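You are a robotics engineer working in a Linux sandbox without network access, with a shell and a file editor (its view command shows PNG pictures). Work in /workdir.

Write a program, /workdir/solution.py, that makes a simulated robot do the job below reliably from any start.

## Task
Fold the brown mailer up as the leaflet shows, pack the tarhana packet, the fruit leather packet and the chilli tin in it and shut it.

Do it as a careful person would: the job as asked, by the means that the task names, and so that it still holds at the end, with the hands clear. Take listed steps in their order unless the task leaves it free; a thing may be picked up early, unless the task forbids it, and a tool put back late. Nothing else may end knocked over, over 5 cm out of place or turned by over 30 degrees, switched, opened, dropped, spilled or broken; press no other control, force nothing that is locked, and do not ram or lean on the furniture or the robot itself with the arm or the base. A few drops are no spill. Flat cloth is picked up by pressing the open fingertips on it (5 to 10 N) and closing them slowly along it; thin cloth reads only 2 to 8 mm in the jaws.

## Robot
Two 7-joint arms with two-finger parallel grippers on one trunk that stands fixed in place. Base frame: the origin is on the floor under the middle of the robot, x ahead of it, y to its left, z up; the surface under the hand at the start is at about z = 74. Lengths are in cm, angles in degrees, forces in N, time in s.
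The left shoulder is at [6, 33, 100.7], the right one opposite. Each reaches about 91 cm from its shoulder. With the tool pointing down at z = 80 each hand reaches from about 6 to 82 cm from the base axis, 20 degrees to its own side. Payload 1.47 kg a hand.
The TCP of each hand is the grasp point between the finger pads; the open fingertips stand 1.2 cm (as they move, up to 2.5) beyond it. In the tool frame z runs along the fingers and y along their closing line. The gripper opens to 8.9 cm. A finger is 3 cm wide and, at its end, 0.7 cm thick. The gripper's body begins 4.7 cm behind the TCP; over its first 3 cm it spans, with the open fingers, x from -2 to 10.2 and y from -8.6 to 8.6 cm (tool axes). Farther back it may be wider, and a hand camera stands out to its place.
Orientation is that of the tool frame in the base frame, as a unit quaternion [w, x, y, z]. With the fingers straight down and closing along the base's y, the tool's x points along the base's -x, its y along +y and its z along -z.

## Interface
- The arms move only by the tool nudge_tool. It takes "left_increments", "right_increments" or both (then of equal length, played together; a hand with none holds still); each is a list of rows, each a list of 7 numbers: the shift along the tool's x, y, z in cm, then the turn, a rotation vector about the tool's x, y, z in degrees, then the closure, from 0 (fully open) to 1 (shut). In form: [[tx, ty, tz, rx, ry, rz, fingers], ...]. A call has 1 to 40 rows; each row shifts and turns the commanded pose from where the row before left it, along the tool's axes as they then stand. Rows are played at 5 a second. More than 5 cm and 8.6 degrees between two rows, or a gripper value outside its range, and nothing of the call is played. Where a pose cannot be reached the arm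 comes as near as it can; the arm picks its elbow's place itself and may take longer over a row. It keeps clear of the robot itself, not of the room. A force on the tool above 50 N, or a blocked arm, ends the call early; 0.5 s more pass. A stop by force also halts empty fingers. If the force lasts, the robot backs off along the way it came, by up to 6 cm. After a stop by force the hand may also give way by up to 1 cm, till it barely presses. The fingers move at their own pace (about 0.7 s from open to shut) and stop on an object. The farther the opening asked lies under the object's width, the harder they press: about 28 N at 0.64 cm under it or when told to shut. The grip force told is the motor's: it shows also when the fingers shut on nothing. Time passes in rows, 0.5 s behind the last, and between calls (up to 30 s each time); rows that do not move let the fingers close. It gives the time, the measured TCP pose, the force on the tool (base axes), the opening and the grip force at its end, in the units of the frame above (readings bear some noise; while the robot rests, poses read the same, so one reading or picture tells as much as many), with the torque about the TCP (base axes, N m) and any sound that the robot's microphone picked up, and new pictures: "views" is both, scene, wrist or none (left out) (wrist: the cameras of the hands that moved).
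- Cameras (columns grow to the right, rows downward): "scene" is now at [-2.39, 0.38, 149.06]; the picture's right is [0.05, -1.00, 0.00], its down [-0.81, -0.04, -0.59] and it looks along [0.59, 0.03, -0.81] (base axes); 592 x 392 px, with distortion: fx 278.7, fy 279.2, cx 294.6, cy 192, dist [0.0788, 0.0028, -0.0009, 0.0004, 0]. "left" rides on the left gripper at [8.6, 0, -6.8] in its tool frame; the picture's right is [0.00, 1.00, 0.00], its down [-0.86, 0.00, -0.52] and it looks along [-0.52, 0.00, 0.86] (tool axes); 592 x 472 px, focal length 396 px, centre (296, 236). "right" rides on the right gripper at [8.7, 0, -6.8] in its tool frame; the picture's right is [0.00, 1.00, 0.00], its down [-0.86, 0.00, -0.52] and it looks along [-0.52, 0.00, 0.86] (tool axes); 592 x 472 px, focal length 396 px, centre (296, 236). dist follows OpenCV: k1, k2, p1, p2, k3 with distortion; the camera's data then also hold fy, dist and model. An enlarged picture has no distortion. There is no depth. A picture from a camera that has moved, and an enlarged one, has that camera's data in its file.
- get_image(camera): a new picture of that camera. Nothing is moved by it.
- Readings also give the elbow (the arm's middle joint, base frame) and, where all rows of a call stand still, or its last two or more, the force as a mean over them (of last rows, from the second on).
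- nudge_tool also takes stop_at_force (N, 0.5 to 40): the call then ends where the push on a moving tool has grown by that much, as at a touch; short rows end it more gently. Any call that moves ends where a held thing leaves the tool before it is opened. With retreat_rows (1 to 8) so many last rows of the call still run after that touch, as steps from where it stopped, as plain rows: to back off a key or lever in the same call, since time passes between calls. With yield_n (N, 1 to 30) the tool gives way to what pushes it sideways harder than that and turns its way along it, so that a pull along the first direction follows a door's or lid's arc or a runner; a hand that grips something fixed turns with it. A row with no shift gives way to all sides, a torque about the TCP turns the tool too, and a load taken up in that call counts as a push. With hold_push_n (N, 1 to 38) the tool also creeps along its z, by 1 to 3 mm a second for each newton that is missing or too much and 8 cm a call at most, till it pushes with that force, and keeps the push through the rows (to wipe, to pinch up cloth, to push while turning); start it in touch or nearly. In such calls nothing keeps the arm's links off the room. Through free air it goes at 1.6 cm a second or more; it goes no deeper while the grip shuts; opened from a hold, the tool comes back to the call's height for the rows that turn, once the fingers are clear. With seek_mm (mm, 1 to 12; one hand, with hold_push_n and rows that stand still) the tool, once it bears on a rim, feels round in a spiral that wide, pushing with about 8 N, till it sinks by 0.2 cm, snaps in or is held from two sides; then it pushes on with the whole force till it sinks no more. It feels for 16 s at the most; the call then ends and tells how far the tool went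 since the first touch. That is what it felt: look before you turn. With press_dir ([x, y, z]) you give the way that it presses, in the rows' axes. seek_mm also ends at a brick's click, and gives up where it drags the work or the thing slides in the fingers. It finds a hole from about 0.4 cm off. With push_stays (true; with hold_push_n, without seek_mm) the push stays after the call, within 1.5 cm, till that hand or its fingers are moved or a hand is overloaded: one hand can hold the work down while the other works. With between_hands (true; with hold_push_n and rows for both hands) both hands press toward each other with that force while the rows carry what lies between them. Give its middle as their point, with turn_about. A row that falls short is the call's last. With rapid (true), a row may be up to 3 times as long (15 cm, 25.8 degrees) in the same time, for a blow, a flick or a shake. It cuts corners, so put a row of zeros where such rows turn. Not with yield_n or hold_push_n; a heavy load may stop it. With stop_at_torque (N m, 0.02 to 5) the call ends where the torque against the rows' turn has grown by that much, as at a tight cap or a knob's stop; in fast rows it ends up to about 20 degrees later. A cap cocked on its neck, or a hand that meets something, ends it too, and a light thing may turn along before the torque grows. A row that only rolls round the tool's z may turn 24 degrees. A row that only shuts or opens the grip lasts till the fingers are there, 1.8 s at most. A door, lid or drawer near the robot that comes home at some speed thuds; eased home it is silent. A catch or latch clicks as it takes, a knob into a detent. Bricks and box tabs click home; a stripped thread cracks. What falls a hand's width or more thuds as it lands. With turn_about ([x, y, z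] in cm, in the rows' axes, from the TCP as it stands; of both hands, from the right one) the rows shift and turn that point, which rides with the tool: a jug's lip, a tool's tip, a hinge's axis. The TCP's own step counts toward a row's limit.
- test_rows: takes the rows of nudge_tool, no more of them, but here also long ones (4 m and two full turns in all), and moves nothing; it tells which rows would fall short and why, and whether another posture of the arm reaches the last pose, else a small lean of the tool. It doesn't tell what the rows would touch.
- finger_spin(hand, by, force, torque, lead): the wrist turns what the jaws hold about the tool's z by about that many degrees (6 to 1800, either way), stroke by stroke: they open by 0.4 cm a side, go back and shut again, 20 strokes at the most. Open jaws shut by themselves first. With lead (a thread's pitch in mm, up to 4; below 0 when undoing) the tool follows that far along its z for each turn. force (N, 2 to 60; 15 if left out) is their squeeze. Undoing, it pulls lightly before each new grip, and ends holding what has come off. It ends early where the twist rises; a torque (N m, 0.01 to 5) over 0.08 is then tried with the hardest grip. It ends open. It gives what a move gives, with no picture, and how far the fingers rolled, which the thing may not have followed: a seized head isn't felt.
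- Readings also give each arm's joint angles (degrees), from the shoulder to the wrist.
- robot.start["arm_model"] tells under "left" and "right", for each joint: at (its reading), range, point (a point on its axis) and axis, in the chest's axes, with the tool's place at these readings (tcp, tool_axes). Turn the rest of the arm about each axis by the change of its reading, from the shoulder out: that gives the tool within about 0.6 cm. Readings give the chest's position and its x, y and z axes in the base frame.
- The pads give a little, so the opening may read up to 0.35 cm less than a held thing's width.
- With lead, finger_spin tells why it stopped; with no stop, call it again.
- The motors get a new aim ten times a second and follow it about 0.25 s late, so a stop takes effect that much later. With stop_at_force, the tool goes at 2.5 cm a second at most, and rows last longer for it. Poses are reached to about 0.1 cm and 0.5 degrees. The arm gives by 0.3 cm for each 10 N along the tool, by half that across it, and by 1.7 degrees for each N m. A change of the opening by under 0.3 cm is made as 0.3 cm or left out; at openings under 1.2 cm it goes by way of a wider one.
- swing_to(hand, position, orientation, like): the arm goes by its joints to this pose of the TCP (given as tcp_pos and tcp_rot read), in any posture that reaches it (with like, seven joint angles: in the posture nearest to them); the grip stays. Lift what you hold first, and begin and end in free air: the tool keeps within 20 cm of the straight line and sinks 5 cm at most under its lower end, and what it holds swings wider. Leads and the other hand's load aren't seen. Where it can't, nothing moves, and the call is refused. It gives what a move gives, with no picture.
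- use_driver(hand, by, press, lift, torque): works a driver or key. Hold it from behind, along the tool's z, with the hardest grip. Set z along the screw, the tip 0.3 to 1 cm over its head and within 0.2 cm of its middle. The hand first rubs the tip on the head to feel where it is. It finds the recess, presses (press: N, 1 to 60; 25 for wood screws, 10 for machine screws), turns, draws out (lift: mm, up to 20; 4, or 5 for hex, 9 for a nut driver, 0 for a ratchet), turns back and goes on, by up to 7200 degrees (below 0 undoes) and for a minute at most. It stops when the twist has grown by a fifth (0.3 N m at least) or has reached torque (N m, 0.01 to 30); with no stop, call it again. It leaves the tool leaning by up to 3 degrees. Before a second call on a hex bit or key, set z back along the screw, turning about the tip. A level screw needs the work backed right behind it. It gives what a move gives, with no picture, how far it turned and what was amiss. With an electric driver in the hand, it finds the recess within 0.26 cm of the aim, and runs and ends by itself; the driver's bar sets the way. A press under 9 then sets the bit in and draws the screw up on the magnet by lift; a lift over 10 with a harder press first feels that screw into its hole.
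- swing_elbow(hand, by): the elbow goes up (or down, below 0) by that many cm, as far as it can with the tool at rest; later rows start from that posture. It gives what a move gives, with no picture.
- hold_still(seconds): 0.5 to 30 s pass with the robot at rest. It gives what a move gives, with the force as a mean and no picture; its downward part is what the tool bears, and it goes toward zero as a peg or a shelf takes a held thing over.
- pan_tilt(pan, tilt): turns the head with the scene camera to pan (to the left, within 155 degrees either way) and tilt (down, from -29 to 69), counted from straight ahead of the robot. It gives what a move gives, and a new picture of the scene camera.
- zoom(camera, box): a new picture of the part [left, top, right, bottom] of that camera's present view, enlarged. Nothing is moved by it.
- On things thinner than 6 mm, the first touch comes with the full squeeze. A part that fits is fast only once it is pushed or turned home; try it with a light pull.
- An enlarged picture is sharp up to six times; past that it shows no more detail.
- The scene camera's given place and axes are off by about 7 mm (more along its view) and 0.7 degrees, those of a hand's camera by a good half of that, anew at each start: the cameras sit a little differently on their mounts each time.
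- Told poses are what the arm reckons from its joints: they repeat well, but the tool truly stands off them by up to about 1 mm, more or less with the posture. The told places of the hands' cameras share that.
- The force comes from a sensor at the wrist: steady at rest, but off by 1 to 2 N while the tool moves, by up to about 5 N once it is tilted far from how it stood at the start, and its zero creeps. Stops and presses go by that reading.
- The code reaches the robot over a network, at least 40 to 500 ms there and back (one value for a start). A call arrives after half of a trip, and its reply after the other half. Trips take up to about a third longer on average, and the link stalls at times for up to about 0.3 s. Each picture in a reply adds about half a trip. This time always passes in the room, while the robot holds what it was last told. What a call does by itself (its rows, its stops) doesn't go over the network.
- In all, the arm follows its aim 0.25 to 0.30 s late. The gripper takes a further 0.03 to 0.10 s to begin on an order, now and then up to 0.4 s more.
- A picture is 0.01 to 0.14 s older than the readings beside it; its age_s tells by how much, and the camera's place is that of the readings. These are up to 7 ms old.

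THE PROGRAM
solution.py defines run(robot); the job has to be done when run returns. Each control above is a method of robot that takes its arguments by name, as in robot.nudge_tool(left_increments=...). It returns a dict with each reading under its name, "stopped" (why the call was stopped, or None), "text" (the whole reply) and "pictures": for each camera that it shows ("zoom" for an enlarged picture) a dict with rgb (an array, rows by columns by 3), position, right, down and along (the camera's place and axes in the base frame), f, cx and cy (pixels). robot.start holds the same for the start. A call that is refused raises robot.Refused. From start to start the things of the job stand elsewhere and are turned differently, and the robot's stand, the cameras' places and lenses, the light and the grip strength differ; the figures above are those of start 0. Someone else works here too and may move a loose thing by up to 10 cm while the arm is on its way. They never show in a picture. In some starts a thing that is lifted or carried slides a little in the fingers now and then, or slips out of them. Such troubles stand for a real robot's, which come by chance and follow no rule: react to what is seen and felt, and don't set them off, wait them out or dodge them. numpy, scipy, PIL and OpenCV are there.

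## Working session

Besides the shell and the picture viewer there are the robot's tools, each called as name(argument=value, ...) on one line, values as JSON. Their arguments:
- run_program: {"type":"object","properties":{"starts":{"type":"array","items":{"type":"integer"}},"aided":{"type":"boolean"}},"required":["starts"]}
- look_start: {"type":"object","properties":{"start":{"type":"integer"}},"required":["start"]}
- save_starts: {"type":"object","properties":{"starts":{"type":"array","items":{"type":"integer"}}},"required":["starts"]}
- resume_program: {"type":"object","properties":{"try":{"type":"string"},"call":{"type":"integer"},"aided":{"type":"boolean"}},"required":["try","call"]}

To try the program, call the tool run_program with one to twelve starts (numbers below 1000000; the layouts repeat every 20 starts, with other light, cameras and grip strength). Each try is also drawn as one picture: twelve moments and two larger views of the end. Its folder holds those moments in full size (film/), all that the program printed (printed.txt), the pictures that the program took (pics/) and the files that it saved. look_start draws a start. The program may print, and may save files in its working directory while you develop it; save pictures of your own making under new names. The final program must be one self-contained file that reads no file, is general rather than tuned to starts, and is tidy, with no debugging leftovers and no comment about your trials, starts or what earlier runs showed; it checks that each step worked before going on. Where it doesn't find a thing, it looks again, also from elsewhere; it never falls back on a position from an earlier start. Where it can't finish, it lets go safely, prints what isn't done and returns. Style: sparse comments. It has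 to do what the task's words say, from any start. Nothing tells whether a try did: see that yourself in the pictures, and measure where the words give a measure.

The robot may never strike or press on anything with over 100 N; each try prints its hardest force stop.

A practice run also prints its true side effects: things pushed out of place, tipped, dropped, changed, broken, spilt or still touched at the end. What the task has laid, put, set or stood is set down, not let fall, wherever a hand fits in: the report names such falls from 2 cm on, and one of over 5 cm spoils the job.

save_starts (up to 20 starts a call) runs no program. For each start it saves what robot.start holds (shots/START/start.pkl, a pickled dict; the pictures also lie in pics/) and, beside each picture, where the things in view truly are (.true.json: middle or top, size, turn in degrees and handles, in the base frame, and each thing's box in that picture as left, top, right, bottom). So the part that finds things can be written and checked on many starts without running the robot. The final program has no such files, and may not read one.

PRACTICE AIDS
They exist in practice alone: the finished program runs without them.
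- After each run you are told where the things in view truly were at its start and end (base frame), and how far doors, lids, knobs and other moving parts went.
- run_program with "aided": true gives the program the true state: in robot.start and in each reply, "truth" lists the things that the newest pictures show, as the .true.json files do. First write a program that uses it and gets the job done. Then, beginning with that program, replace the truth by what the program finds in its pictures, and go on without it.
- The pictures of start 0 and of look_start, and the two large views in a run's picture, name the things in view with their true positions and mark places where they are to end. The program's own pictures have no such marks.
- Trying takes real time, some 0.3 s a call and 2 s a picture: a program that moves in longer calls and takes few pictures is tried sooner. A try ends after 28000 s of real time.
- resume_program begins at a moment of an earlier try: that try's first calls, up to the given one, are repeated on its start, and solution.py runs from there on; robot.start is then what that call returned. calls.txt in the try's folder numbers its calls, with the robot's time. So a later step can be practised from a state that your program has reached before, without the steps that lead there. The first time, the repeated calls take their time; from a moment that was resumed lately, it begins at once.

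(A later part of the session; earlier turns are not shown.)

run_program(starts=[400,401,402,403,404,405,406,407,408,409,410,418])

```text
start 400: the program ran to its end; ended at 876 s after 452 calls; force stops 0; side effects: none; picture: runs/077_start400/film.png
truly, at the start (base frame, cm): brown mailer middle [53.0, 5.2, 74.1], turned -136.0 degrees; tarhana packet middle [58.4, 33.3, 75.4], turned -119.0 degrees; brown mailer inside top [53.3, 4.9, 74.3], turned -136.0 degrees; fruit leather packet middle [46.6, 35.0, 75.0], turned 70.0 degrees; chilli tin middle [54.5, -32.4, 75.5], turned 66.0 degrees; brown mailer right outer wall middle [44.2, -3.2, 74.1], turned to 0.0 degrees (shut 90.0, open 0.0); brown mailer right wall top middle [42.0, -5.3, 74.1], turned to 0.0 degrees (shut 90.0, open 0.0); brown mailer right back ear middle [50.5, -9.2, 74.1], turned to 0.0 degrees (shut 90.0, open 0.0); brown mailer right inner wall middle [39.8, -7.4, 74.1], turned to 0.0 degrees (shut 90.0, open 0.0); brown mailer right front ear middle [38.5, 3.5, 74.1], turned to -0.0 degrees (shut 90.0, open 0.0); brown mailer right lid wing middle [57.9, -14.8, 74.1], turned to 0.0 degrees (shut 90.0, open 0.0); brown mailer back wall middle [59.1, -1.3, 74.1], turned to -0.0 degrees (shut 90.0, open 0.0); brown mailer front wall middle [46.9, 11.6, 74.1], turned to 0.0 degrees (shut 90.0, open 0.0); brown mailer lid middle [65.2, -7.6, 74.1], turned to -0.0 degrees (shut 90.0, open 0.0); brown mailer left front ear middle [55.4, 19.6, 74.1], turned to -0.0 degrees (shut 90.0, open 0.0); brown mailer left inner wall middle [66.2, 17.7, 74.1], turned to 0.0 degrees (shut 90.0, open 0.0)
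truly, at the end (base frame, cm): brown mailer middle [43.6, -0.1, 74.1], turned -91.0 degrees; fruit leather packet middle [44.4, 2.1, 78.1], turned 179.0 degrees; brown mailer right wall top middle [43.5, -9.1, 79.7], turned to 87.9 degrees (shut 90.0, open 0.0); brown mailer right outer wall middle [43.5, -9.5, 76.9], turned to 89.5 degrees (shut 90.0, open 0.0); brown mailer right lid wing middle [43.4, -8.3, 77.4], turned to 91.4 degrees (shut 90.0, open 0.0); brown mailer right inner wall middle [43.5, -8.8, 77.0], turned to 91.3 degrees (shut 90.0, open 0.0); brown mailer right front ear middle [40.0, -9.1, 76.8], turned to 89.5 degrees (shut 90.0, open 0.0); brown mailer left wall top middle [43.8, 8.9, 79.7], turned to 85.9 degrees (shut 90.0, open 0.0); brown mailer lid middle [43.7, -0.1, 79.4], turned to 91.0 degrees (shut 90.0, open 0.0); brown mailer left outer wall middle [43.8, 9.2, 76.9], turned to 89.5 degrees (shut 90.0, open 0.0); brown mailer left front ear middle [40.3, 9.0, 76.8], turned to 89.5 degrees (shut 90.0, open 0.0); brown mailer left lid wing middle [43.7, 8.0, 77.4], turned to 91.2 degrees (shut 90.0, open 0.0); brown mailer left inner wall middle [43.8, 8.5, 77.0], turned to 93.4 degrees (shut 90.0, open 0.0); brown mailer back wall middle [49.7, -0.2, 76.9], turned to 91.2 degrees (shut 90.0, open 0.0); brown mailer tuck flap middle [37.8, 0.0, 76.8], turned to 88.5 degrees (shut 90.0, open 0.0); brown mailer front wall middle [37.5, 0.0, 76.9], turned to 89.2 degrees (shut 90.0, open 0.0)
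truly, parts that move: brown mailer right outer wall turns from 90 (shut) to 0 (open) degrees: 0 at the start, 0 to 90.5 on the way, 89.5 at the end; brown mailer right wall top turns from 90 (shut) to 0 (open) degrees: 0 at the start, 0 to 98.7 on the way, 87.9 at the end; brown mailer right back ear turns from 90 (shut) to 0 (open) degrees: 0 at the start, -64.4 to 148 on the way, 89.5 at the end; brown mailer right inner wall turns from 90 (shut) to 0 (open) degrees: 0 at the start, 0 to 108.9 on the way, 91.3 at the end; brown mailer right front ear turns from 90 (shut) to 0 (open) degrees: -0 at the start, -8.4 to 145.7 on the way, 89.5 at the end; brown mailer right lid wing turns from 90 (shut) to 0 (open) degrees: 0 at the start, 0 to 157.3 on the way, 91.4 at the end; brown mailer back wall turns from 90 (shut) to 0 (open) degrees: -0 at the start, -0 to 158 on the way, 91.2 at the end; brown mailer front wall turns from 90 (shut) to 0 (open) degrees: 0 at the start, 0 to 138.7 on the way, 89.2 at the end
[452 875s] END check_wings

start 401: the program ran to its end; ended at 950 s after 486 calls; force stops 0; side effects: none; picture: runs/077_start401/film.png
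truly, at the start (base frame, cm): brown mailer middle [55.8, 4.8, 74.1], turned 165.0 degrees; tarhana packet middle [40.4, 22.8, 75.4], turned -77.0 degrees; brown mailer inside top [55.7, 4.4, 74.3], turned 165.0 degrees; fruit leather packet middle [73.9, 23.1, 75.0], turned 92.0 degrees; chilli tin middle [51.3, -44.1, 75.5], turned -65.0 degrees; brown mailer right front ear middle [46.8, 16.3, 74.1], turned to -0.0 degrees (shut 90.0, open 0.0); brown mailer right lid wing middle [41.3, -9.7, 74.1], turned to 0.0 degrees (shut 90.0, open 0.0); brown mailer tuck flap middle [49.0, -20.3, 74.1], turned to -0.0 degrees (shut 90.0, open 0.0); brown mailer lid middle [51.2, -12.2, 74.1], turned to -0.0 degrees (shut 90.0, open 0.0); brown mailer front wall middle [58.2, 13.3, 74.1], turned to 0.0 degrees (shut 90.0, open 0.0); brown mailer right outer wall middle [44.1, 8.0, 74.1], turned to 0.0 degrees (shut 90.0, open 0.0); brown mailer right wall top middle [41.2, 8.8, 74.1], turned to 0.0 degrees (shut 90.0, open 0.0); brown mailer right back ear middle [42.2, -0.6, 74.1], turned to 0.0 degrees (shut 90.0, open 0.0); brown mailer back wall middle [53.5, -3.8, 74.1], turned to -0.0 degrees (shut 90.0, open 0.0); brown mailer right inner wall middle [38.2, 9.6, 74.1], turned to 0.0 degrees (shut 90.0, open 0.0); brown mailer left lid wing middle [61.0, -15.1, 74.1], turned to 0.0 degrees (shut 90.0, open 0.0)
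truly, at the end (base frame, cm): brown mailer middle [43.4, 0.4, 74.1], turned -94.0 degrees; fruit leather packet middle [44.5, 2.7, 78.1], turned -4.0 degrees; brown mailer right wall top middle [42.7, -8.6, 79.7], turned to 86.6 degrees (shut 90.0, open 0.0); brown mailer right outer wall middle [42.7, -8.9, 76.9], turned to 89.5 degrees (shut 90.0, open 0.0); brown mailer right lid wing middle [42.7, -7.6, 77.4], turned to 94.5 degrees (shut 90.0, open 0.0); brown mailer right inner wall middle [42.7, -8.2, 77.0], turned to 92.6 degrees (shut 90.0, open 0.0); brown mailer right front ear middle [39.2, -8.3, 76.8], turned to 89.5 degrees (shut 90.0, open 0.0); brown mailer left wall top middle [44.0, 9.4, 79.6], turned to 91.5 degrees (shut 90.0, open 0.0); brown mailer lid middle [43.4, 0.4, 79.4], turned to 91.0 degrees (shut 90.0, open 0.0); brown mailer left front ear middle [40.6, 9.7, 76.8], turned to 89.5 degrees (shut 90.0, open 0.0); brown mailer left outer wall middle [44.1, 9.8, 76.9], turned to 89.5 degrees (shut 90.0, open 0.0); brown mailer left lid wing middle [43.9, 8.7, 77.4], turned to 89.1 degrees (shut 90.0, open 0.0); brown mailer left inner wall middle [44.0, 9.1, 76.9], turned to 87.8 degrees (shut 90.0, open 0.0); brown mailer back wall middle [49.4, 0.0, 76.9], turned to 91.2 degrees (shut 90.0, open 0.0); brown mailer tuck flap middle [37.5, 0.9, 76.8], turned to 88.6 degrees (shut 90.0, open 0.0); brown mailer front wall middle [37.2, 0.9, 76.9], turned to 89.2 degrees (shut 90.0, open 0.0)
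truly, parts that move: brown mailer right front ear turns from 90 (shut) to 0 (open) degrees: -0 at the start, -8.7 to 147.3 on the way, 89.5 at the end; brown mailer right lid wing turns from 90 (shut) to 0 (open) degrees: 0 at the start, 0 to 161.3 on the way, 94.5 at the end; brown mailer tuck flap turns from 90 (shut) to 0 (open) degrees: -0 at the start, -1 to 108.4 on the way, 88.6 at the end; brown mailer lid turns from 90 (shut) to 0 (open) degrees: -0 at the start, -37.9 to 91 on the way, 91 at the end; brown mailer front wall turns from 90 (shut) to 0 (open) degrees: 0 at the start, 0 to 138.8 on the way, 89.2 at the end; brown mailer right outer wall turns from 90 (shut) to 0 (open) degrees: 0 at the start, 0 to 90.5 on the way, 89.5 at the end; brown mailer right wall top turns from 90 (shut) to 0 (open) degrees: 0 at the start, 0 to 98.8 on the way, 86.6 at the end; brown mailer right back ear turns from 90 (shut) to 0 (open) degrees: 0 at the start, -65.8 to 145.4 on the way, 89.5 at the end
[486 948s] END check_wings

start 402: the program ran to its end; ended at 1063 s after 454 calls; force stops 0; side effects: none; picture: runs/077_start402/film.png
truly, at the start (base frame, cm): brown mailer middle [56.3, -5.8, 74.1], turned -62.0 degrees; tarhana packet middle [49.9, 18.6, 75.4], turned -145.0 degrees; brown mailer inside top [56.7, -5.6, 74.3], turned -62.0 degrees; fruit leather packet middle [61.9, 20.9, 75.0], turned -110.0 degrees; chilli tin middle [56.2, -39.5, 75.5], turned 143.0 degrees; brown mailer left lid wing middle [67.2, 11.6, 74.1], turned to 0.0 degrees (shut 90.0, open 0.0); brown mailer left back ear middle [58.5, 8.7, 74.1], turned to 0.0 degrees (shut 90.0, open 0.0); brown mailer front wall middle [48.5, -10.0, 74.1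], turned to 0.0 degrees (shut 90.0, open 0.0); brown mailer left inner wall middle [47.7, 10.3, 74.1], turned to 0.0 degrees (shut 90.0, open 0.0); brown mailer right front ear middle [54.1, -20.3, 74.1], turned to -0.0 degrees (shut 90.0, open 0.0); brown mailer left wall top middle [49.2, 7.6, 74.1], turned to 0.0 degrees (shut 90.0, open 0.0); brown mailer left outer wall middle [50.6, 4.9, 74.1], turned to 0.0 degrees (shut 90.0, open 0.0); brown mailer left front ear middle [43.1, 0.4, 74.1], turned to -0.0 degrees (shut 90.0, open 0.0); brown mailer right outer wall middle [62.0, -16.5, 74.1], turned to 0.0 degrees (shut 90.0, open 0.0); brown mailer lid middle [71.9, 2.5, 74.1], turned to -0.0 degrees (shut 90.0, open 0.0); brown mailer right wall top middle [63.5, -19.2, 74.1], turned to 0.0 degrees (shut 90.0, open 0.0)
truly, at the end (base frame, cm): brown mailer middle [46.3, 0.3, 74.1], turned -92.0 degrees; fruit leather packet middle [47.3, 2.5, 78.1], turned -2.0 degrees; brown mailer right wall top middle [46.0, -8.7, 79.7], turned to 87.8 degrees (shut 90.0, open 0.0); brown mailer right outer wall middle [46.0, -9.1, 76.9], turned to 89.5 degrees (shut 90.0, open 0.0); brown mailer right lid wing middle [46.0, -7.8, 77.4], turned to 93.7 degrees (shut 90.0, open 0.0); brown mailer right inner wall middle [46.0, -8.4, 77.0], turned to 91.4 degrees (shut 90.0, open 0.0); brown mailer right front ear middle [42.5, -8.6, 76.8], turned to 89.5 degrees (shut 90.0, open 0.0); brown mailer left wall top middle [46.6, 9.3, 79.7], turned to 89.5 degrees (shut 90.0, open 0.0); brown mailer lid middle [46.3, 0.3, 79.4], turned to 90.9 degrees (shut 90.0, open 0.0); brown mailer left outer wall middle [46.6, 9.6, 76.9], turned to 89.5 degrees (shut 90.0, open 0.0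); brown mailer left front ear middle [43.1, 9.4, 76.8], turned to 89.5 degrees (shut 90.0, open 0.0); brown mailer left lid wing middle [46.5, 8.5, 77.4], turned to 90.5 degrees (shut 90.0, open 0.0); brown mailer left inner wall middle [46.6, 8.9, 77.0], turned to 89.7 degrees (shut 90.0, open 0.0); brown mailer back wall middle [52.4, 0.1, 76.9], turned to 91.2 degrees (shut 90.0, open 0.0); brown mailer tuck flap middle [40.4, 0.5, 76.8], turned to 88.6 degrees (shut 90.0, open 0.0); brown mailer front wall middle [40.1, 0.5, 76.9], turned to 89.2 degrees (shut 90.0, open 0.0)
truly, parts that move: brown mailer left lid wing turns from 90 (shut) to 0 (open) degrees: 0 at the start, 0 to 154.5 on the way, 90.5 at the end; brown mailer left back ear turns from 90 (shut) to 0 (open) degrees: 0 at the start, -66.5 to 139.1 on the way, 89.5 at the end; brown mailer front wall turns from 90 (shut) to 0 (open) degrees: 0 at the start, 0 to 138.3 on the way, 89.2 at the end; brown mailer left inner wall turns from 90 (shut) to 0 (open) degrees: 0 at the start, 0 to 106.6 on the way, 89.7 at the end; brown mailer right front ear turns from 90 (shut) to 0 (open) degrees: -0 at the start, -7.7 to 150.2 on the way, 89.5 at the end; brown mailer left wall top turns from 90 (shut) to 0 (open) degrees: 0 at the start, 0 to 98.6 on the way, 89.5 at the end; brown mailer left outer wall turns from 90 (shut) to 0 (open) degrees: 0 at the start, -0.1 to 90.5 on the way, 89.5 at the end; brown mailer left front ear turns from 90 (shut) to 0 (open) degrees: -0 at the start, -7.7 to 148.7 on the way, 89.5 at the end
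[454 1060s] END check_wings

start 403: the program ran to its end; ended at 857 s after 428 calls; force stops 0; side effects: none; picture: runs/077_start403/film.png
truly, at the start (base frame, cm): brown mailer middle [43.7, 10.5, 74.1], turned -91.0 degrees; tarhana packet middle [72.2, 21.3, 75.4], turned -19.0 degrees; brown mailer inside top [44.1, 10.5, 74.3], turned -91.0 degrees; fruit leather packet middle [65.0, 40.7, 75.0], turned 21.0 degrees; chilli tin middle [40.7, -18.9, 75.5], turned 109.0 degrees; brown mailer right inner wall middle [43.5, -7.7, 74.1], turned to 0.0 degrees (shut 90.0, open 0.0); brown mailer right wall top middle [43.5, -4.6, 74.1], turned to 0.0 degrees (shut 90.0, open 0.0); brown mailer left inner wall middle [43.9, 28.8, 74.1], turned to 0.0 degrees (shut 90.0, open 0.0); brown mailer left wall top middle [43.9, 25.7, 74.1], turned to 0.0 degrees (shut 90.0, open 0.0); brown mailer left outer wall middle [43.8, 22.6, 74.1], turned to 0.0 degrees (shut 90.0, open 0.0); brown mailer right outer wall middle [43.6, -1.6, 74.1], turned to 0.0 degrees (shut 90.0, open 0.0); brown mailer left back ear middle [52.6, 22.2, 74.1], turned to 0.0 degrees (shut 90.0, open 0.0); brown mailer right back ear middle [52.3, -1.3, 74.1], turned to 0.0 degrees (shut 90.0, open 0.0); brown mailer left front ear middle [35.0, 22.3, 74.1], turned to -0.0 degrees (shut 90.0, open 0.0); brown mailer right front ear middle [34.8, -1.1, 74.1], turned to -0.0 degrees (shut 90.0, open 0.0); brown mailer left lid wing middle [61.6, 20.6, 74.1], turned to 0.0 degrees (shut 90.0, open 0.0)
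truly, at the end (base frame, cm): brown mailer middle [43.8, 0.3, 74.1], turned -92.0 degrees; fruit leather packet middle [44.7, 2.4, 78.1], turned 178.0 degrees; brown mailer right wall top middle [43.5, -8.7, 79.7], turned to 86.8 degrees (shut 90.0, open 0.0); brown mailer right outer wall middle [43.5, -9.1, 76.9], turned to 89.5 degrees (shut 90.0, open 0.0); brown mailer right lid wing middle [43.5, -7.8, 77.4], turned to 92.3 degrees (shut 90.0, open 0.0); brown mailer right inner wall middle [43.5, -8.4, 77.0], turned to 92.5 degrees (shut 90.0, open 0.0); brown mailer right front ear middle [40.1, -8.6, 76.8], turned to 89.5 degrees (shut 90.0, open 0.0); brown mailer left wall top middle [44.2, 9.3, 79.7], turned to 88.9 degrees (shut 90.0, open 0.0); brown mailer lid middle [43.9, 0.3, 79.4], turned to 90.9 degrees (shut 90.0, open 0.0); brown mailer left outer wall middle [44.2, 9.6, 76.9], turned to 89.5 degrees (shut 90.0, open 0.0); brown mailer left front ear middle [40.7, 9.4, 76.8], turned to 89.5 degrees (shut 90.0, open 0.0); brown mailer left lid wing middle [44.1, 8.4, 77.4], turned to 91.2 degrees (shut 90.0, open 0.0); brown mailer left inner wall middle [44.2, 8.9, 77.0], turned to 90.3 degrees (shut 90.0, open 0.0); brown mailer back wall middle [49.9, 0.0, 76.9], turned to 91.3 degrees (shut 90.0, open 0.0); brown mailer tuck flap middle [38.0, 0.5, 76.8], turned to 88.6 degrees (shut 90.0, open 0.0); brown mailer front wall middle [37.7, 0.5, 76.9], turned to 89.1 degrees (shut 90.0, open 0.0)
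truly, parts that move: brown mailer right inner wall turns from 90 (shut) to 0 (open) degrees: 0 at the start, 0 to 109.2 on the way, 92.5 at the end; brown mailer right wall top turns from 90 (shut) to 0 (open) degrees: 0 at the start, 0 to 98.4 on the way, 86.8 at the end; brown mailer left inner wall turns from 90 (shut) to 0 (open) degrees: 0 at the start, 0 to 107.9 on the way, 90.3 at the end; brown mailer left wall top turns from 90 (shut) to 0 (open) degrees: 0 at the start, 0 to 99.3 on the way, 88.9 at the end; brown mailer left outer wall turns from 90 (shut) to 0 (open) degrees: 0 at the start, -0.1 to 90.5 on the way, 89.5 at the end; brown mailer right outer wall turns from 90 (shut) to 0 (open) degrees: 0 at the start, 0 to 90.5 on the way, 89.5 at the end; brown mailer left back ear turns from 90 (shut) to 0 (open) degrees: 0 at the start, -63.2 to 139.8 on the way, 89.5 at the end; brown mailer right back ear turns from 90 (shut) to 0 (open) degrees: 0 at the start, -63.2 to 145.6 on the way, 89.5 at the end
[428 856s] END check_wings

start 404: the program ran to its end; ended at 1111 s after 488 calls; force stops 0; side effects: none; picture: runs/077_start404/film.png
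truly, at the start (base frame, cm): brown mailer middle [57.4, 4.9, 74.1], turned 171.0 degrees; tarhana packet middle [51.7, 36.6, 75.4], turned -52.0 degrees; brown mailer inside top [57.4, 4.5, 74.3], turned 171.0 degrees; fruit leather packet middle [80.2, 19.6, 75.0], turned 71.0 degrees; chilli tin middle [67.1, -29.4, 75.5], turned -154.0 degrees; brown mailer right front ear middle [47.2, 15.4, 74.1], turned to -0.0 degrees (shut 90.0, open 0.0); brown mailer right lid wing middle [44.6, -11.1, 74.1], turned to 0.0 degrees (shut 90.0, open 0.0); brown mailer right inner wall middle [39.4, 7.7, 74.1], turned to 0.0 degrees (shut 90.0, open 0.0); brown mailer right wall top middle [42.4, 7.2, 74.1], turned to 0.0 degrees (shut 90.0, open 0.0); brown mailer right outer wall middle [45.5, 6.8, 74.1], turned to 0.0 degrees (shut 90.0, open 0.0); brown mailer lid middle [54.7, -12.5, 74.1], turned to -0.0 degrees (shut 90.0, open 0.0); brown mailer right back ear middle [44.5, -2.0, 74.1], turned to 0.0 degrees (shut 90.0, open 0.0); brown mailer tuck flap middle [53.4, -20.8, 74.1], turned to -0.0 degrees (shut 90.0, open 0.0); brown mailer back wall middle [56.1, -3.9, 74.1], turned to -0.0 degrees (shut 90.0, open 0.0); brown mailer front wall middle [58.8, 13.7, 74.1], turned to 0.0 degrees (shut 90.0, open 0.0); brown mailer left lid wing middle [64.8, -14.2, 74.1], turned to 0.0 degrees (shut 90.0, open 0.0)
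truly, at the end (base frame, cm): brown mailer middle [46.2, 0.1, 74.1], turned -91.0 degrees; fruit leather packet middle [47.1, 2.4, 78.1], turned 179.0 degrees; brown mailer right wall top middle [46.1, -8.9, 79.7], turned to 88.0 degrees (shut 90.0, open 0.0); brown mailer right outer wall middle [46.1, -9.2, 76.9], turned to 89.5 degrees (shut 90.0, open 0.0); brown mailer right lid wing middle [46.0, -8.0, 77.4], turned to 90.7 degrees (shut 90.0, open 0.0); brown mailer right inner wall middle [46.1, -8.5, 77.0], turned to 91.3 degrees (shut 90.0, open 0.0); brown mailer right front ear middle [42.6, -8.8, 76.8], turned to 89.5 degrees (shut 90.0, open 0.0); brown mailer left wall top middle [46.4, 9.2, 79.7], turned to 90.4 degrees (shut 90.0, open 0.0); brown mailer lid middle [46.3, 0.1, 79.4], turned to 90.9 degrees (shut 90.0, open 0.0); brown mailer left outer wall middle [46.4, 9.5, 76.9], turned to 89.5 degrees (shut 90.0, open 0.0); brown mailer left front ear middle [42.9, 9.2, 76.8], turned to 89.5 degrees (shut 90.0, open 0.0); brown mailer left lid wing middle [46.3, 8.4, 77.4], turned to 89.4 degrees (shut 90.0, open 0.0); brown mailer left inner wall middle [46.4, 8.8, 76.9], turned to 88.9 degrees (shut 90.0, open 0.0); brown mailer back wall middle [52.3, 0.0, 76.9], turned to 91.3 degrees (shut 90.0, open 0.0); brown mailer tuck flap middle [40.3, 0.2, 76.8], turned to 88.6 degrees (shut 90.0, open 0.0); brown mailer front wall middle [40.0, 0.3, 76.9], turned to 89.1 degrees (shut 90.0, open 0.0)
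truly, parts that move: brown mailer right front ear turns from 90 (shut) to 0 (open) degrees: -0 at the start, -7.8 to 145.2 on the way, 89.5 at the end; brown mailer right lid wing turns from 90 (shut) to 0 (open) degrees: 0 at the start, 0 to 156.4 on the way, 90.7 at the end; brown mailer right inner wall turns from 90 (shut) to 0 (open) degrees: 0 at the start, 0 to 108.3 on the way, 91.3 at the end; brown mailer right wall top turns from 90 (shut) to 0 (open) degrees: 0 at the start, 0 to 98.9 on the way, 88 at the end; brown mailer right outer wall turns from 90 (shut) to 0 (open) degrees: 0 at the start, 0 to 90.5 on the way, 89.5 at the end; brown mailer lid turns from 90 (shut) to 0 (open) degrees: -0 at the start, -36.3 to 90.9 on the way, 90.9 at the end; brown mailer right back ear turns from 90 (shut) to 0 (open) degrees: 0 at the start, -66.9 to 151.1 on the way, 89.5 at the end; brown mailer tuck flap turns from 90 (shut) to 0 (open) degrees: -0 at the start, -1.1 to 107.5 on the way, 88.6 at the end
[488 1108s] END check_wings

start 405: the program ran to its end; ended at 1128 s after 500 calls; force stops 0; side effects: none; picture: runs/077_start405/film.png
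truly, at the start (base frame, cm): brown mailer middle [55.4, 12.1, 74.1], turned 161.0 degrees; tarhana packet middle [66.3, 29.1, 75.4], turned -170.0 degrees; brown mailer inside top [55.3, 11.7, 74.3], turned 161.0 degrees; fruit leather packet middle [52.9, 33.0, 75.0], turned 127.0 degrees; chilli tin middle [55.4, -36.2, 75.5], turned -146.0 degrees; brown mailer right front ear middle [47.3, 24.2, 74.1], turned to -0.0 degrees (shut 90.0, open 0.0); brown mailer tuck flap middle [46.8, -12.5, 74.1], turned to -0.0 degrees (shut 90.0, open 0.0); brown mailer right outer wall middle [44.0, 16.1, 74.1], turned to -0.0 degrees (shut 90.0, open 0.0); brown mailer right wall top middle [41.1, 17.1, 74.1], turned to 0.0 degrees (shut 90.0, open 0.0); brown mailer right inner wall middle [38.2, 18.1, 74.1], turned to 0.0 degrees (shut 90.0, open 0.0); brown mailer lid middle [49.5, -4.6, 74.1], turned to -0.0 degrees (shut 90.0, open 0.0); brown mailer front wall middle [58.3, 20.4, 74.1], turned to 0.0 degrees (shut 90.0, open 0.0); brown mailer right lid wing middle [39.8, -1.4, 74.1], turned to 0.0 degrees (shut 90.0, open 0.0); brown mailer left lid wing middle [59.1, -8.1, 74.1], turned to 0.0 degrees (shut 90.0, open 0.0); brown mailer right back ear middle [41.4, 7.7, 74.1], turned to 0.0 degrees (shut 90.0, open 0.0); brown mailer back wall middle [52.4, 3.6, 74.1], turned to -0.0 degrees (shut 90.0, open 0.0)
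truly, at the end (base frame, cm): brown mailer middle [46.5, 0.0, 74.1], turned -90.0 degrees; fruit leather packet middle [47.3, 2.3, 78.1], turned 0.0 degrees; brown mailer right wall top middle [46.4, -9.0, 79.7], turned to 87.9 degrees (shut 90.0, open 0.0); brown mailer right outer wall middle [46.4, -9.4, 76.9], turned to 89.5 degrees (shut 90.0, open 0.0); brown mailer right lid wing middle [46.4, -8.2, 77.4], turned to 91.9 degrees (shut 90.0, open 0.0); brown mailer right inner wall middle [46.4, -8.7, 77.0], turned to 91.3 degrees (shut 90.0, open 0.0); brown mailer right front ear middle [43.0, -9.0, 76.8], turned to 89.5 degrees (shut 90.0, open 0.0); brown mailer left wall top middle [46.5, 9.0, 79.7], turned to 90.3 degrees (shut 90.0, open 0.0); brown mailer lid middle [46.5, 0.0, 79.4], turned to 90.9 degrees (shut 90.0, open 0.0); brown mailer left outer wall middle [46.5, 9.3, 76.9], turned to 89.5 degrees (shut 90.0, open 0.0); brown mailer left front ear middle [43.0, 9.0, 76.8], turned to 89.5 degrees (shut 90.0, open 0.0); brown mailer left lid wing middle [46.4, 8.1, 77.4], turned to 92.1 degrees (shut 90.0, open 0.0); brown mailer left inner wall middle [46.5, 8.6, 76.9], turned to 88.9 degrees (shut 90.0, open 0.0); brown mailer back wall middle [52.6, 0.0, 76.9], turned to 91.3 degrees (shut 90.0, open 0.0); brown mailer tuck flap middle [40.6, 0.0, 76.8], turned to 88.6 degrees (shut 90.0, open 0.0); brown mailer front wall middle [40.3, 0.0, 76.9], turned to 89.1 degrees (shut 90.0, open 0.0)
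truly, parts that move: brown mailer right front ear turns from 90 (shut) to 0 (open) degrees: -0 at the start, -9.5 to 146.8 on the way, 89.5 at the end; brown mailer tuck flap turns from 90 (shut) to 0 (open) degrees: -0 at the start, -0.3 to 108.4 on the way, 88.6 at the end; brown mailer right outer wall turns from 90 (shut) to 0 (open) degrees: -0 at the start, -0 to 90.5 on the way, 89.5 at the end; brown mailer right wall top turns from 90 (shut) to 0 (open) degrees: 0 at the start, 0 to 98.7 on the way, 87.9 at the end; brown mailer right inner wall turns from 90 (shut) to 0 (open) degrees: 0 at the start, 0 to 108.9 on the way, 91.3 at the end; brown mailer lid turns from 90 (shut) to 0 (open) degrees: -0 at the start, -36.9 to 90.9 on the way, 90.9 at the end; brown mailer front wall turns from 90 (shut) to 0 (open) degrees: 0 at the start, 0 to 139.2 on the way, 89.1 at the end; brown mailer right lid wing turns from 90 (shut) to 0 (open) degrees: 0 at the start, 0 to 157.3 on the way, 91.9 at the end
[500 1125s] END check_wings

start 406: the program ran to its end; ended at 888 s after 442 calls; force stops 0; side effects: none; picture: runs/077_start406/film.png
truly, at the start (base frame, cm): brown mailer middle [49.6, 2.1, 74.1], turned -106.0 degrees; tarhana packet middle [49.9, 43.1, 75.4], turned 4.0 degrees; brown mailer inside top [50.0, 2.0, 74.3], turned -106.0 degrees; fruit leather packet middle [59.8, 35.4, 75.0], turned -165.0 degrees; chilli tin middle [54.5, -29.2, 75.5], turned -11.0 degrees; brown mailer right outer wall middle [46.3, -9.5, 74.1], turned to 0.0 degrees (shut 90.0, open 0.0); brown mailer right wall top middle [45.5, -12.5, 74.1], turned to 0.0 degrees (shut 90.0, open 0.0); brown mailer right front ear middle [38.0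, -6.8, 74.1], turned to -0.0 degrees (shut 90.0, open 0.0); brown mailer right inner wall middle [44.7, -15.4, 74.1], turned to 0.0 degrees (shut 90.0, open 0.0); brown mailer right back ear middle [54.9, -11.5, 74.1], turned to 0.0 degrees (shut 90.0, open 0.0); brown mailer front wall middle [41.0, 4.5, 74.1], turned to 0.0 degrees (shut 90.0, open 0.0); brown mailer back wall middle [58.2, -0.2, 74.1], turned to -0.0 degrees (shut 90.0, open 0.0); brown mailer left inner wall middle [54.5, 19.7, 74.1], turned to 0.0 degrees (shut 90.0, open 0.0); brown mailer left front ear middle [44.3, 15.8, 74.1], turned to -0.0 degrees (shut 90.0, open 0.0); brown mailer left wall top middle [53.6, 16.8, 74.1], turned to 0.0 degrees (shut 90.0, open 0.0); brown mailer right lid wing middle [64.0, -12.5, 74.1], turned to 0.0 degrees (shut 90.0, open 0.0)
truly, at the end (base frame, cm): brown mailer middle [46.4, 0.2, 74.1], turned -92.0 degrees; fruit leather packet middle [47.2, 2.4, 78.1], turned -2.0 degrees; brown mailer right wall top middle [46.1, -8.8, 79.7], turned to 87.8 degrees (shut 90.0, open 0.0); brown mailer right outer wall middle [46.1, -9.1, 76.9], turned to 89.5 degrees (shut 90.0, open 0.0); brown mailer right lid wing middle [46.1, -7.9, 77.4], turned to 92.5 degrees (shut 90.0, open 0.0); brown mailer right inner wall middle [46.1, -8.4, 77.0], turned to 91.5 degrees (shut 90.0, open 0.0); brown mailer right front ear middle [42.7, -8.7, 76.8], turned to 89.5 degrees (shut 90.0, open 0.0); brown mailer left wall top middle [46.7, 9.3, 79.7], turned to 88.4 degrees (shut 90.0, open 0.0); brown mailer lid middle [46.4, 0.2, 79.4], turned to 90.9 degrees (shut 90.0, open 0.0); brown mailer left front ear middle [43.2, 9.4, 76.8], turned to 89.5 degrees (shut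 90.0, open 0.0); brown mailer left outer wall middle [46.7, 9.6, 76.9], turned to 89.5 degrees (shut 90.0, open 0.0); brown mailer left lid wing middle [46.6, 8.4, 77.4], turned to 91.3 degrees (shut 90.0, open 0.0); brown mailer left inner wall middle [46.7, 8.9, 77.0], turned to 90.8 degrees (shut 90.0, open 0.0); brown mailer back wall middle [52.5, 0.0, 76.9], turned to 91.3 degrees (shut 90.0, open 0.0); brown mailer tuck flap middle [40.5, 0.4, 76.8], turned to 88.6 degrees (shut 90.0, open 0.0); brown mailer front wall middle [40.2, 0.4, 76.9], turned to 89.2 degrees (shut 90.0, open 0.0)
truly, parts that move: brown mailer right outer wall turns from 90 (shut) to 0 (open) degrees: 0 at the start, 0 to 90.5 on the way, 89.5 at the end; brown mailer right wall top turns from 90 (shut) to 0 (open) degrees: 0 at the start, 0 to 98.5 on the way, 87.8 at the end; brown mailer right front ear turns from 90 (shut) to 0 (open) degrees: -0 at the start, -6 to 147.5 on the way, 89.5 at the end; brown mailer right inner wall turns from 90 (shut) to 0 (open) degrees: 0 at the start, 0 to 109.7 on the way, 91.5 at the end; brown mailer right back ear turns from 90 (shut) to 0 (open) degrees: 0 at the start, -65.5 to 147.3 on the way, 89.5 at the end; brown mailer front wall turns from 90 (shut) to 0 (open) degrees: 0 at the start, 0 to 137.5 on the way, 89.2 at the end; brown mailer back wall turns from 90 (shut) to 0 (open) degrees: -0 at the start, -0 to 158.3 on the way, 91.3 at the end; brown mailer left inner wall turns from 90 (shut) to 0 (open) degrees: 0 at the start, 0 to 108.7 on the way, 90.8 at the end
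[442 886s] END check_wings

start 407: the program ran to its end; ended at 1032 s after 514 calls; force stops 0; side effects: none; picture: runs/077_start407/film.png
truly, at the start (base frame, cm): brown mailer middle [65.5, 9.0, 74.1], turned 30.0 degrees; tarhana packet middle [45.3, 45.0, 75.4], turned 83.0 degrees; brown mailer inside top [65.3, 9.4, 74.3], turned 30.0 degrees; fruit leather packet middle [74.9, 36.6, 75.0], turned 79.0 degrees; chilli tin middle [52.6, -13.7, 75.5], turned -124.0 degrees; brown mailer left inner wall middle [49.6, 0.0, 74.1], turned to 0.0 degrees (shut 90.0, open 0.0); brown mailer left wall top middle [52.3, 1.5, 74.1], turned to 0.0 degrees (shut 90.0, open 0.0); brown mailer left front ear middle [59.6, -4.4, 74.1], turned to -0.0 degrees (shut 90.0, open 0.0); brown mailer left outer wall middle [54.9, 3.1, 74.1], turned to 0.0 degrees (shut 90.0, open 0.0); brown mailer left back ear middle [50.9, 10.9, 74.1], turned to 0.0 degrees (shut 90.0, open 0.0); brown mailer tuck flap middle [52.6, 31.7, 74.1], turned to -0.0 degrees (shut 90.0, open 0.0); brown mailer left lid wing middle [47.8, 19.5, 74.1], turned to 0.0 degrees (shut 90.0, open 0.0); brown mailer front wall middle [69.8, 1.3, 74.1], turned to 0.0 degrees (shut 90.0, open 0.0); brown mailer lid middle [56.8, 24.4, 74.1], turned to 0.0 degrees (shut 90.0, open 0.0); brown mailer back wall middle [61.1, 16.8, 74.1], turned to -0.0 degrees (shut 90.0, open 0.0); brown mailer right lid wing middle [65.6, 29.6, 74.1], turned to 0.0 degrees (shut 90.0, open 0.0)
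truly, at the end (base frame, cm): brown mailer middle [45.1, -0.5, 74.1], turned -96.0 degrees; fruit leather packet middle [46.5, 1.7, 78.1], turned 174.0 degrees; brown mailer right wall top middle [44.1, -9.5, 79.7], turned to 88.2 degrees (shut 90.0, open 0.0); brown mailer right outer wall middle [44.1, -9.8, 76.9], turned to 89.5 degrees (shut 90.0, open 0.0); brown mailer right lid wing middle [44.2, -8.6, 77.4], turned to 92.1 degrees (shut 90.0, open 0.0); brown mailer right inner wall middle [44.2, -9.1, 77.0], turned to 91.0 degrees (shut 90.0, open 0.0); brown mailer right front ear middle [40.7, -9.1, 76.8], turned to 89.5 degrees (shut 90.0, open 0.0); brown mailer left wall top middle [46.1, 8.5, 79.7], turned to 87.4 degrees (shut 90.0, open 0.0); brown mailer lid middle [45.1, -0.5, 79.4], turned to 90.9 degrees (shut 90.0, open 0.0); brown mailer left front ear middle [42.6, 8.8, 76.8], turned to 89.5 degrees (shut 90.0, open 0.0); brown mailer left outer wall middle [46.1, 8.8, 76.9], turned to 89.5 degrees (shut 90.0, open 0.0); brown mailer left lid wing middle [45.9, 7.6, 77.4], turned to 91.9 degrees (shut 90.0, open 0.0); brown mailer back wall middle [51.1, -1.1, 76.9], turned to 91.2 degrees (shut 90.0, open 0.0); brown mailer left inner wall middle [46.0, 8.1, 77.0], turned to 91.9 degrees (shut 90.0, open 0.0); brown mailer tuck flap middle [39.2, 0.1, 76.8], turned to 88.6 degrees (shut 90.0, open 0.0); brown mailer front wall middle [38.9, 0.2, 76.9], turned to 89.2 degrees (shut 90.0, open 0.0)
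truly, parts that move: brown mailer left inner wall turns from 90 (shut) to 0 (open) degrees: 0 at the start, 0 to 106.9 on the way, 91.9 at the end; brown mailer left wall top turns from 90 (shut) to 0 (open) degrees: 0 at the start, 0 to 99.3 on the way, 87.4 at the end; brown mailer left front ear turns from 90 (shut) to 0 (open) degrees: -0 at the start, -5.9 to 149.3 on the way, 89.5 at the end; brown mailer left outer wall turns from 90 (shut) to 0 (open) degrees: 0 at the start, -0.1 to 90.5 on the way, 89.5 at the end; brown mailer left back ear turns from 90 (shut) to 0 (open) degrees: 0 at the start, -67.2 to 142.6 on the way, 89.5 at the end; brown mailer tuck flap turns from 90 (shut) to 0 (open) degrees: -0 at the start, -0.7 to 108.5 on the way, 88.6 at the end; brown mailer left lid wing turns from 90 (shut) to 0 (open) degrees: 0 at the start, 0 to 157.6 on the way, 91.9 at the end; brown mailer front wall turns from 90 (shut) to 0 (open) degrees: 0 at the start, 0 to 137.4 on the way, 89.2 at the end
[400 815s] FAILED pack fruit leather packet Stuck('the fruit leather packet slipped out of the fingers') fetch:1410/check_load:864
[514 1031s] END check_wings

start 408: the program ran to its end; ended at 1086 s after 525 calls; force stops 0; side effects: none; picture: runs/077_start408/film.png
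truly, at the start (base frame, cm): brown mailer middle [55.0, 6.4, 74.1], turned 138.0 degrees; tarhana packet middle [50.7, 37.3, 75.4], turned 120.0 degrees; brown mailer inside top [54.7, 6.1, 74.3], turned 138.0 degrees; fruit leather packet middle [67.9, 26.2, 75.0], turned -11.0 degrees; chilli tin middle [52.3, -30.0, 75.5], turned -174.0 degrees; brown mailer tuck flap middle [37.6, -13.0, 74.1], turned to -0.0 degrees (shut 90.0, open 0.0); brown mailer left lid wing middle [50.7, -13.7, 74.1], turned to 0.0 degrees (shut 90.0, open 0.0); brown mailer lid middle [43.2, -6.7, 74.1], turned to -0.0 degrees (shut 90.0, open 0.0); brown mailer right inner wall middle [41.5, 18.6, 74.1], turned to 0.0 degrees (shut 90.0, open 0.0); brown mailer right wall top middle [43.7, 16.6, 74.1], turned to 0.0 degrees (shut 90.0, open 0.0); brown mailer right outer wall middle [46.0, 14.5, 74.1], turned to 0.0 degrees (shut 90.0, open 0.0); brown mailer back wall middle [49.1, -0.2, 74.1], turned to -0.0 degrees (shut 90.0, open 0.0); brown mailer left back ear middle [57.9, -7.9, 74.1], turned to 0.0 degrees (shut 90.0, open 0.0); brown mailer right front ear middle [52.2, 20.8, 74.1], turned to -0.0 degrees (shut 90.0, open 0.0); brown mailer right lid wing middle [35.5, 0.0, 74.1], turned to 0.0 degrees (shut 90.0, open 0.0); brown mailer right back ear middle [40.4, 7.7, 74.1], turned to 0.0 degrees (shut 90.0, open 0.0)
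truly, at the end (base frame, cm): brown mailer middle [46.8, 0.5, 74.1], turned -90.0 degrees; tarhana packet middle [50.7, 37.3, 75.4], turned 120.0 degrees; brown mailer inside top [47.2, 0.5, 74.3], turned -90.0 degrees; fruit leather packet middle [52.6, 50.6, 75.0], turned 16.0 degrees; chilli tin middle [49.9, -40.9, 75.5], turned 172.0 degrees; brown mailer left lid wing middle [53.5, 10.7, 85.8], turned to 0.0 degrees (shut 90.0, open 0.0); brown mailer right lid wing middle [53.5, -9.7, 85.8], turned to 0.7 degrees (shut 90.0, open 0.0); brown mailer right inner wall middle [46.8, -10.7, 79.7], turned to 71.0 degrees (shut 90.0, open 0.0); brown mailer right wall top middle [46.8, -13.0, 78.1], turned to 39.2 degrees (shut 90.0, open 0.0); brown mailer tuck flap middle [53.9, 0.5, 94.0], turned to 0.1 degrees (shut 90.0, open 0.0); brown mailer left inner wall middle [46.7, 18.7, 74.2], turned to 0.0 degrees (shut 90.0, open 0.0); brown mailer left front ear middle [43.0, 9.8, 77.1], turned to 83.8 degrees (shut 90.0, open 0.0); brown mailer left wall top middle [46.7, 15.7, 74.2], turned to 0.1 degrees (shut 90.0, open 0.0); brown mailer right outer wall middle [46.8, -10.9, 76.0], turned to 41.0 degrees (shut 90.0, open 0.0); brown mailer right front ear middle [43.0, -8.5, 77.1], turned to 88.7 degrees (shut 90.0, open 0.0); brown mailer left back ear middle [50.3, 9.8, 76.9], turned to 83.3 degrees (shut 90.0, open 0.0)
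truly, parts that move: brown mailer tuck flap turns from 90 (shut) to 0 (open) degrees: -0 at the start, -0 to 0.1 on the way, 0.1 at the end; brown mailer left lid wing turns from 90 (shut) to 0 (open) degrees: 0 at the start, 0 to 0 on the way, 0 at the end; brown mailer lid turns from 90 (shut) to 0 (open) degrees: -0 at the start, -1.4 to 5.2 on the way, -0.2 at the end; brown mailer right inner wall turns from 90 (shut) to 0 (open) degrees: 0 at the start, 0 to 118.9 on the way, 71 at the end; brown mailer right wall top turns from 90 (shut) to 0 (open) degrees: 0 at the start, 0 to 72 on the way, 39.2 at the end; brown mailer right outer wall turns from 90 (shut) to 0 (open) degrees: 0 at the start, 0 to 90.6 on the way, 41 at the end; brown mailer back wall turns from 90 (shut) to 0 (open) degrees: -0 at the start, -0 to 157.4 on the way, 87.1 at the end; brown mailer left back ear turns from 90 (shut) to 0 (open) degrees: 0 at the start, -62.7 to 144.4 on the way, 83.3 at the end
[265 573s] FAILED fold_side right Stuck('the fingers do not go over the right wall') straddle:1298
[301 643s] FAILED fold_side right Stuck('the fingers do not go over the right wall') straddle:1298
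[337 716s] FAILED fold_side right Stuck('the fingers do not go over the right wall') straddle:1298
[373 787s] FAILED fold_side right Stuck('the fingers do not go over the right wall') straddle:1298
[409 858s] FAILED fold_side right Stuck('the fingers do not go over the right wall') straddle:1298
[445 929s] FAILED fold_side right Stuck('the fingers do not go over the right wall') straddle:1298
[481 998s] FAILED fold_side right Stuck('the fingers do not go over the right wall') straddle:1298
[517 1068s] FAILED fold_side right Stuck('the fingers do not go over the right wall') straddle:1298
[525 1086s] END fold_side right

start 409: the program ran to its end; ended at 371 s after 299 calls; force stops 0; side effects: fruit leather packet was let fall 3 cm into its place; picture: runs/077_start409/film.png
truly, at the start (base frame, cm): brown mailer middle [46.3, -6.0, 74.1], turned -75.0 degrees; tarhana packet middle [51.0, 23.7, 75.4], turned 28.0 degrees; brown mailer inside top [46.7, -5.9, 74.3], turned -75.0 degrees; fruit leather packet middle [73.5, 17.0, 75.0], turned 143.0 degrees; chilli tin middle [64.3, -34.0, 75.5], turned 50.0 degrees; brown mailer left inner wall middle [41.5, 11.6, 74.1], turned to 0.0 degrees (shut 90.0, open 0.0); brown mailer left wall top middle [42.3, 8.6, 74.1], turned to 0.0 degrees (shut 90.0, open 0.0); brown mailer right front ear middle [40.9, -19.6, 74.1], turned to -0.0 degrees (shut 90.0, open 0.0); brown mailer left back ear middle [51.7, 7.6, 74.1], turned to 0.0 degrees (shut 90.0, open 0.0); brown mailer left outer wall middle [43.1, 5.7, 74.1], turned to 0.0 degrees (shut 90.0, open 0.0); brown mailer right outer wall middle [49.4, -17.7, 74.1], turned to 0.0 degrees (shut 90.0, open 0.0); brown mailer right wall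 top middle [50.2, -20.7, 74.1], turned to 0.0 degrees (shut 90.0, open 0.0); brown mailer right inner wall middle [51.0, -23.6, 74.1], turned to 0.0 degrees (shut 90.0, open 0.0); brown mailer front wall middle [37.7, -8.3, 74.1], turned to 0.0 degrees (shut 90.0, open 0.0); brown mailer left lid wing middle [60.8, 8.5, 74.1], turned to 0.0 degrees (shut 90.0, open 0.0); brown mailer left front ear middle [34.8, 3.0, 74.1], turned to -0.0 degrees (shut 90.0, open 0.0)
truly, at the end (base frame, cm): brown mailer middle [46.3, -6.0, 74.1], turned -75.0 degrees; tarhana packet middle [44.9, 41.0, 75.4], turned 51.0 degrees; brown mailer inside top [46.7, -5.9, 74.3], turned -75.0 degrees; fruit leather packet middle [72.6, 18.1, 75.0], turned 144.0 degrees; chilli tin middle [45.0, -41.1, 75.5], turned 39.0 degrees; brown mailer left inner wall middle [41.5, 11.6, 74.1], turned to 0.0 degrees (shut 90.0, open 0.0); brown mailer left wall top middle [42.3, 8.6, 74.1], turned to 0.0 degrees (shut 90.0, open 0.0); brown mailer right inner wall middle [51.0, -23.6, 74.1], turned to 0.0 degrees (shut 90.0, open 0.0); brown mailer right front ear middle [40.9, -19.6, 74.1], turned to -0.0 degrees (shut 90.0, open 0.0); brown mailer right wall top middle [50.2, -20.7, 74.1], turned to 0.0 degrees (shut 90.0, open 0.0); brown mailer left outer wall middle [43.1, 5.7, 74.1], turned to 0.0 degrees (shut 90.0, open 0.0); brown mailer left back ear middle [51.7, 7.6, 74.1], turned to 0.0 degrees (shut 90.0, open 0.0); brown mailer right outer wall middle [49.4, -17.7, 74.1], turned to 0.0 degrees (shut 90.0, open 0.0); brown mailer left front ear middle [34.8, 3.0, 74.1], turned to -0.0 degrees (shut 90.0, open 0.0); brown mailer left lid wing middle [60.8, 8.5, 74.1], turned to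 0.0 degrees (shut 90.0, open 0.0); brown mailer right back ear middle [57.8, -15.1, 74.1], turned to 0.0 degrees (shut 90.0, open 0.0)
truly, parts that move: brown mailer left inner wall turns from 90 (shut) to 0 (open) degrees: 0 at the start, 0 to 0 on the way, 0 at the end; brown mailer left wall top turns from 90 (shut) to 0 (open) degrees: 0 at the start, 0 to 0 on the way, 0 at the end; brown mailer right front ear turns from 90 (shut) to 0 (open) degrees: -0 at the start, -0 to -0 on the way, -0 at the end; brown mailer left back ear turns from 90 (shut) to 0 (open) degrees: 0 at the start, 0 to 0 on the way, 0 at the end; brown mailer left outer wall turns from 90 (shut) to 0 (open) degrees: 0 at the start, 0 to 0 on the way, 0 at the end; brown mailer right outer wall turns from 90 (shut) to 0 (open) degrees: 0 at the start, 0 to 0 on the way, 0 at the end; brown mailer right wall top turns from 90 (shut) to 0 (open) degrees: 0 at the start, 0 to 0 on the way, 0 at the end; brown mailer right inner wall turns from 90 (shut) to 0 (open) degrees: 0 at the start, 0 to 0 on the way, 0 at the end
[64 94s] FAILED clear_table Stuck('cannot get hold of the tarhana packet') park:912/pick:834
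[100 135s] FAILED clear_table Stuck('cannot get hold of the tarhana packet') park:912/pick:834
[133 171s] FAILED clear_table Stuck('cannot get hold of the tarhana packet') park:912/pick:834
[166 206s] FAILED clear_table Stuck('cannot get hold of the tarhana packet') park:912/pick:834
[199 242s] FAILED clear_table Stuck('cannot get hold of the tarhana packet') park:912/pick:834
[232 275s] FAILED clear_table Stuck('cannot get hold of the tarhana packet') park:912/pick:834
[265 309s] FAILED clear_table Stuck('cannot get hold of the tarhana packet') park:912/pick:834
[294 360s] FAILED clear_table Stuck('the fruit leather packet slipped out of the fingers') park:922/check_load:864
[299 371s] END clear_table

start 410: the program ran to its end; ended at 1091 s after 540 calls; force stops 0; side effects: none; picture: runs/077_start410/film.png
truly, at the start (base frame, cm): brown mailer middle [69.1, -6.6, 74.1], turned 120.0 degrees; tarhana packet middle [48.2, 31.5, 75.4], turned -71.0 degrees; brown mailer inside top [68.8, -6.8, 74.3], turned 120.0 degrees; fruit leather packet middle [70.7, 34.9, 75.0], turned 178.0 degrees; chilli tin middle [60.0, -33.3, 75.5], turned -8.0 degrees; brown mailer tuck flap middle [46.5, -19.5, 74.1], turned to -0.0 degrees (shut 90.0, open 0.0); brown mailer lid middle [53.8, -15.3, 74.1], turned to -0.0 degrees (shut 90.0, open 0.0); brown mailer right lid wing middle [48.6, -6.5, 74.1], turned to 0.0 degrees (shut 90.0, open 0.0); brown mailer left lid wing middle [58.7, -24.3, 74.1], turned to 0.0 degrees (shut 90.0, open 0.0); brown mailer back wall middle [61.4, -11.0, 74.1], turned to -0.0 degrees (shut 90.0, open 0.0); brown mailer right back ear middle [55.7, -0.7, 74.1], turned to 0.0 degrees (shut 90.0, open 0.0);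 brown mailer left back ear middle [67.3, -21.1, 74.1], turned to 0.0 degrees (shut 90.0, open 0.0); brown mailer right inner wall middle [60.1, 9.3, 74.1], turned to 0.0 degrees (shut 90.0, open 0.0); brown mailer right wall top middle [61.6, 6.6, 74.1], turned to 0.0 degrees (shut 90.0, open 0.0); brown mailer right outer wall middle [63.1, 3.9, 74.1], turned to 0.0 degrees (shut 90.0, open 0.0); brown mailer left outer wall middle [75.1, -17.1, 74.1], turned to 0.0 degrees (shut 90.0, open 0.0)
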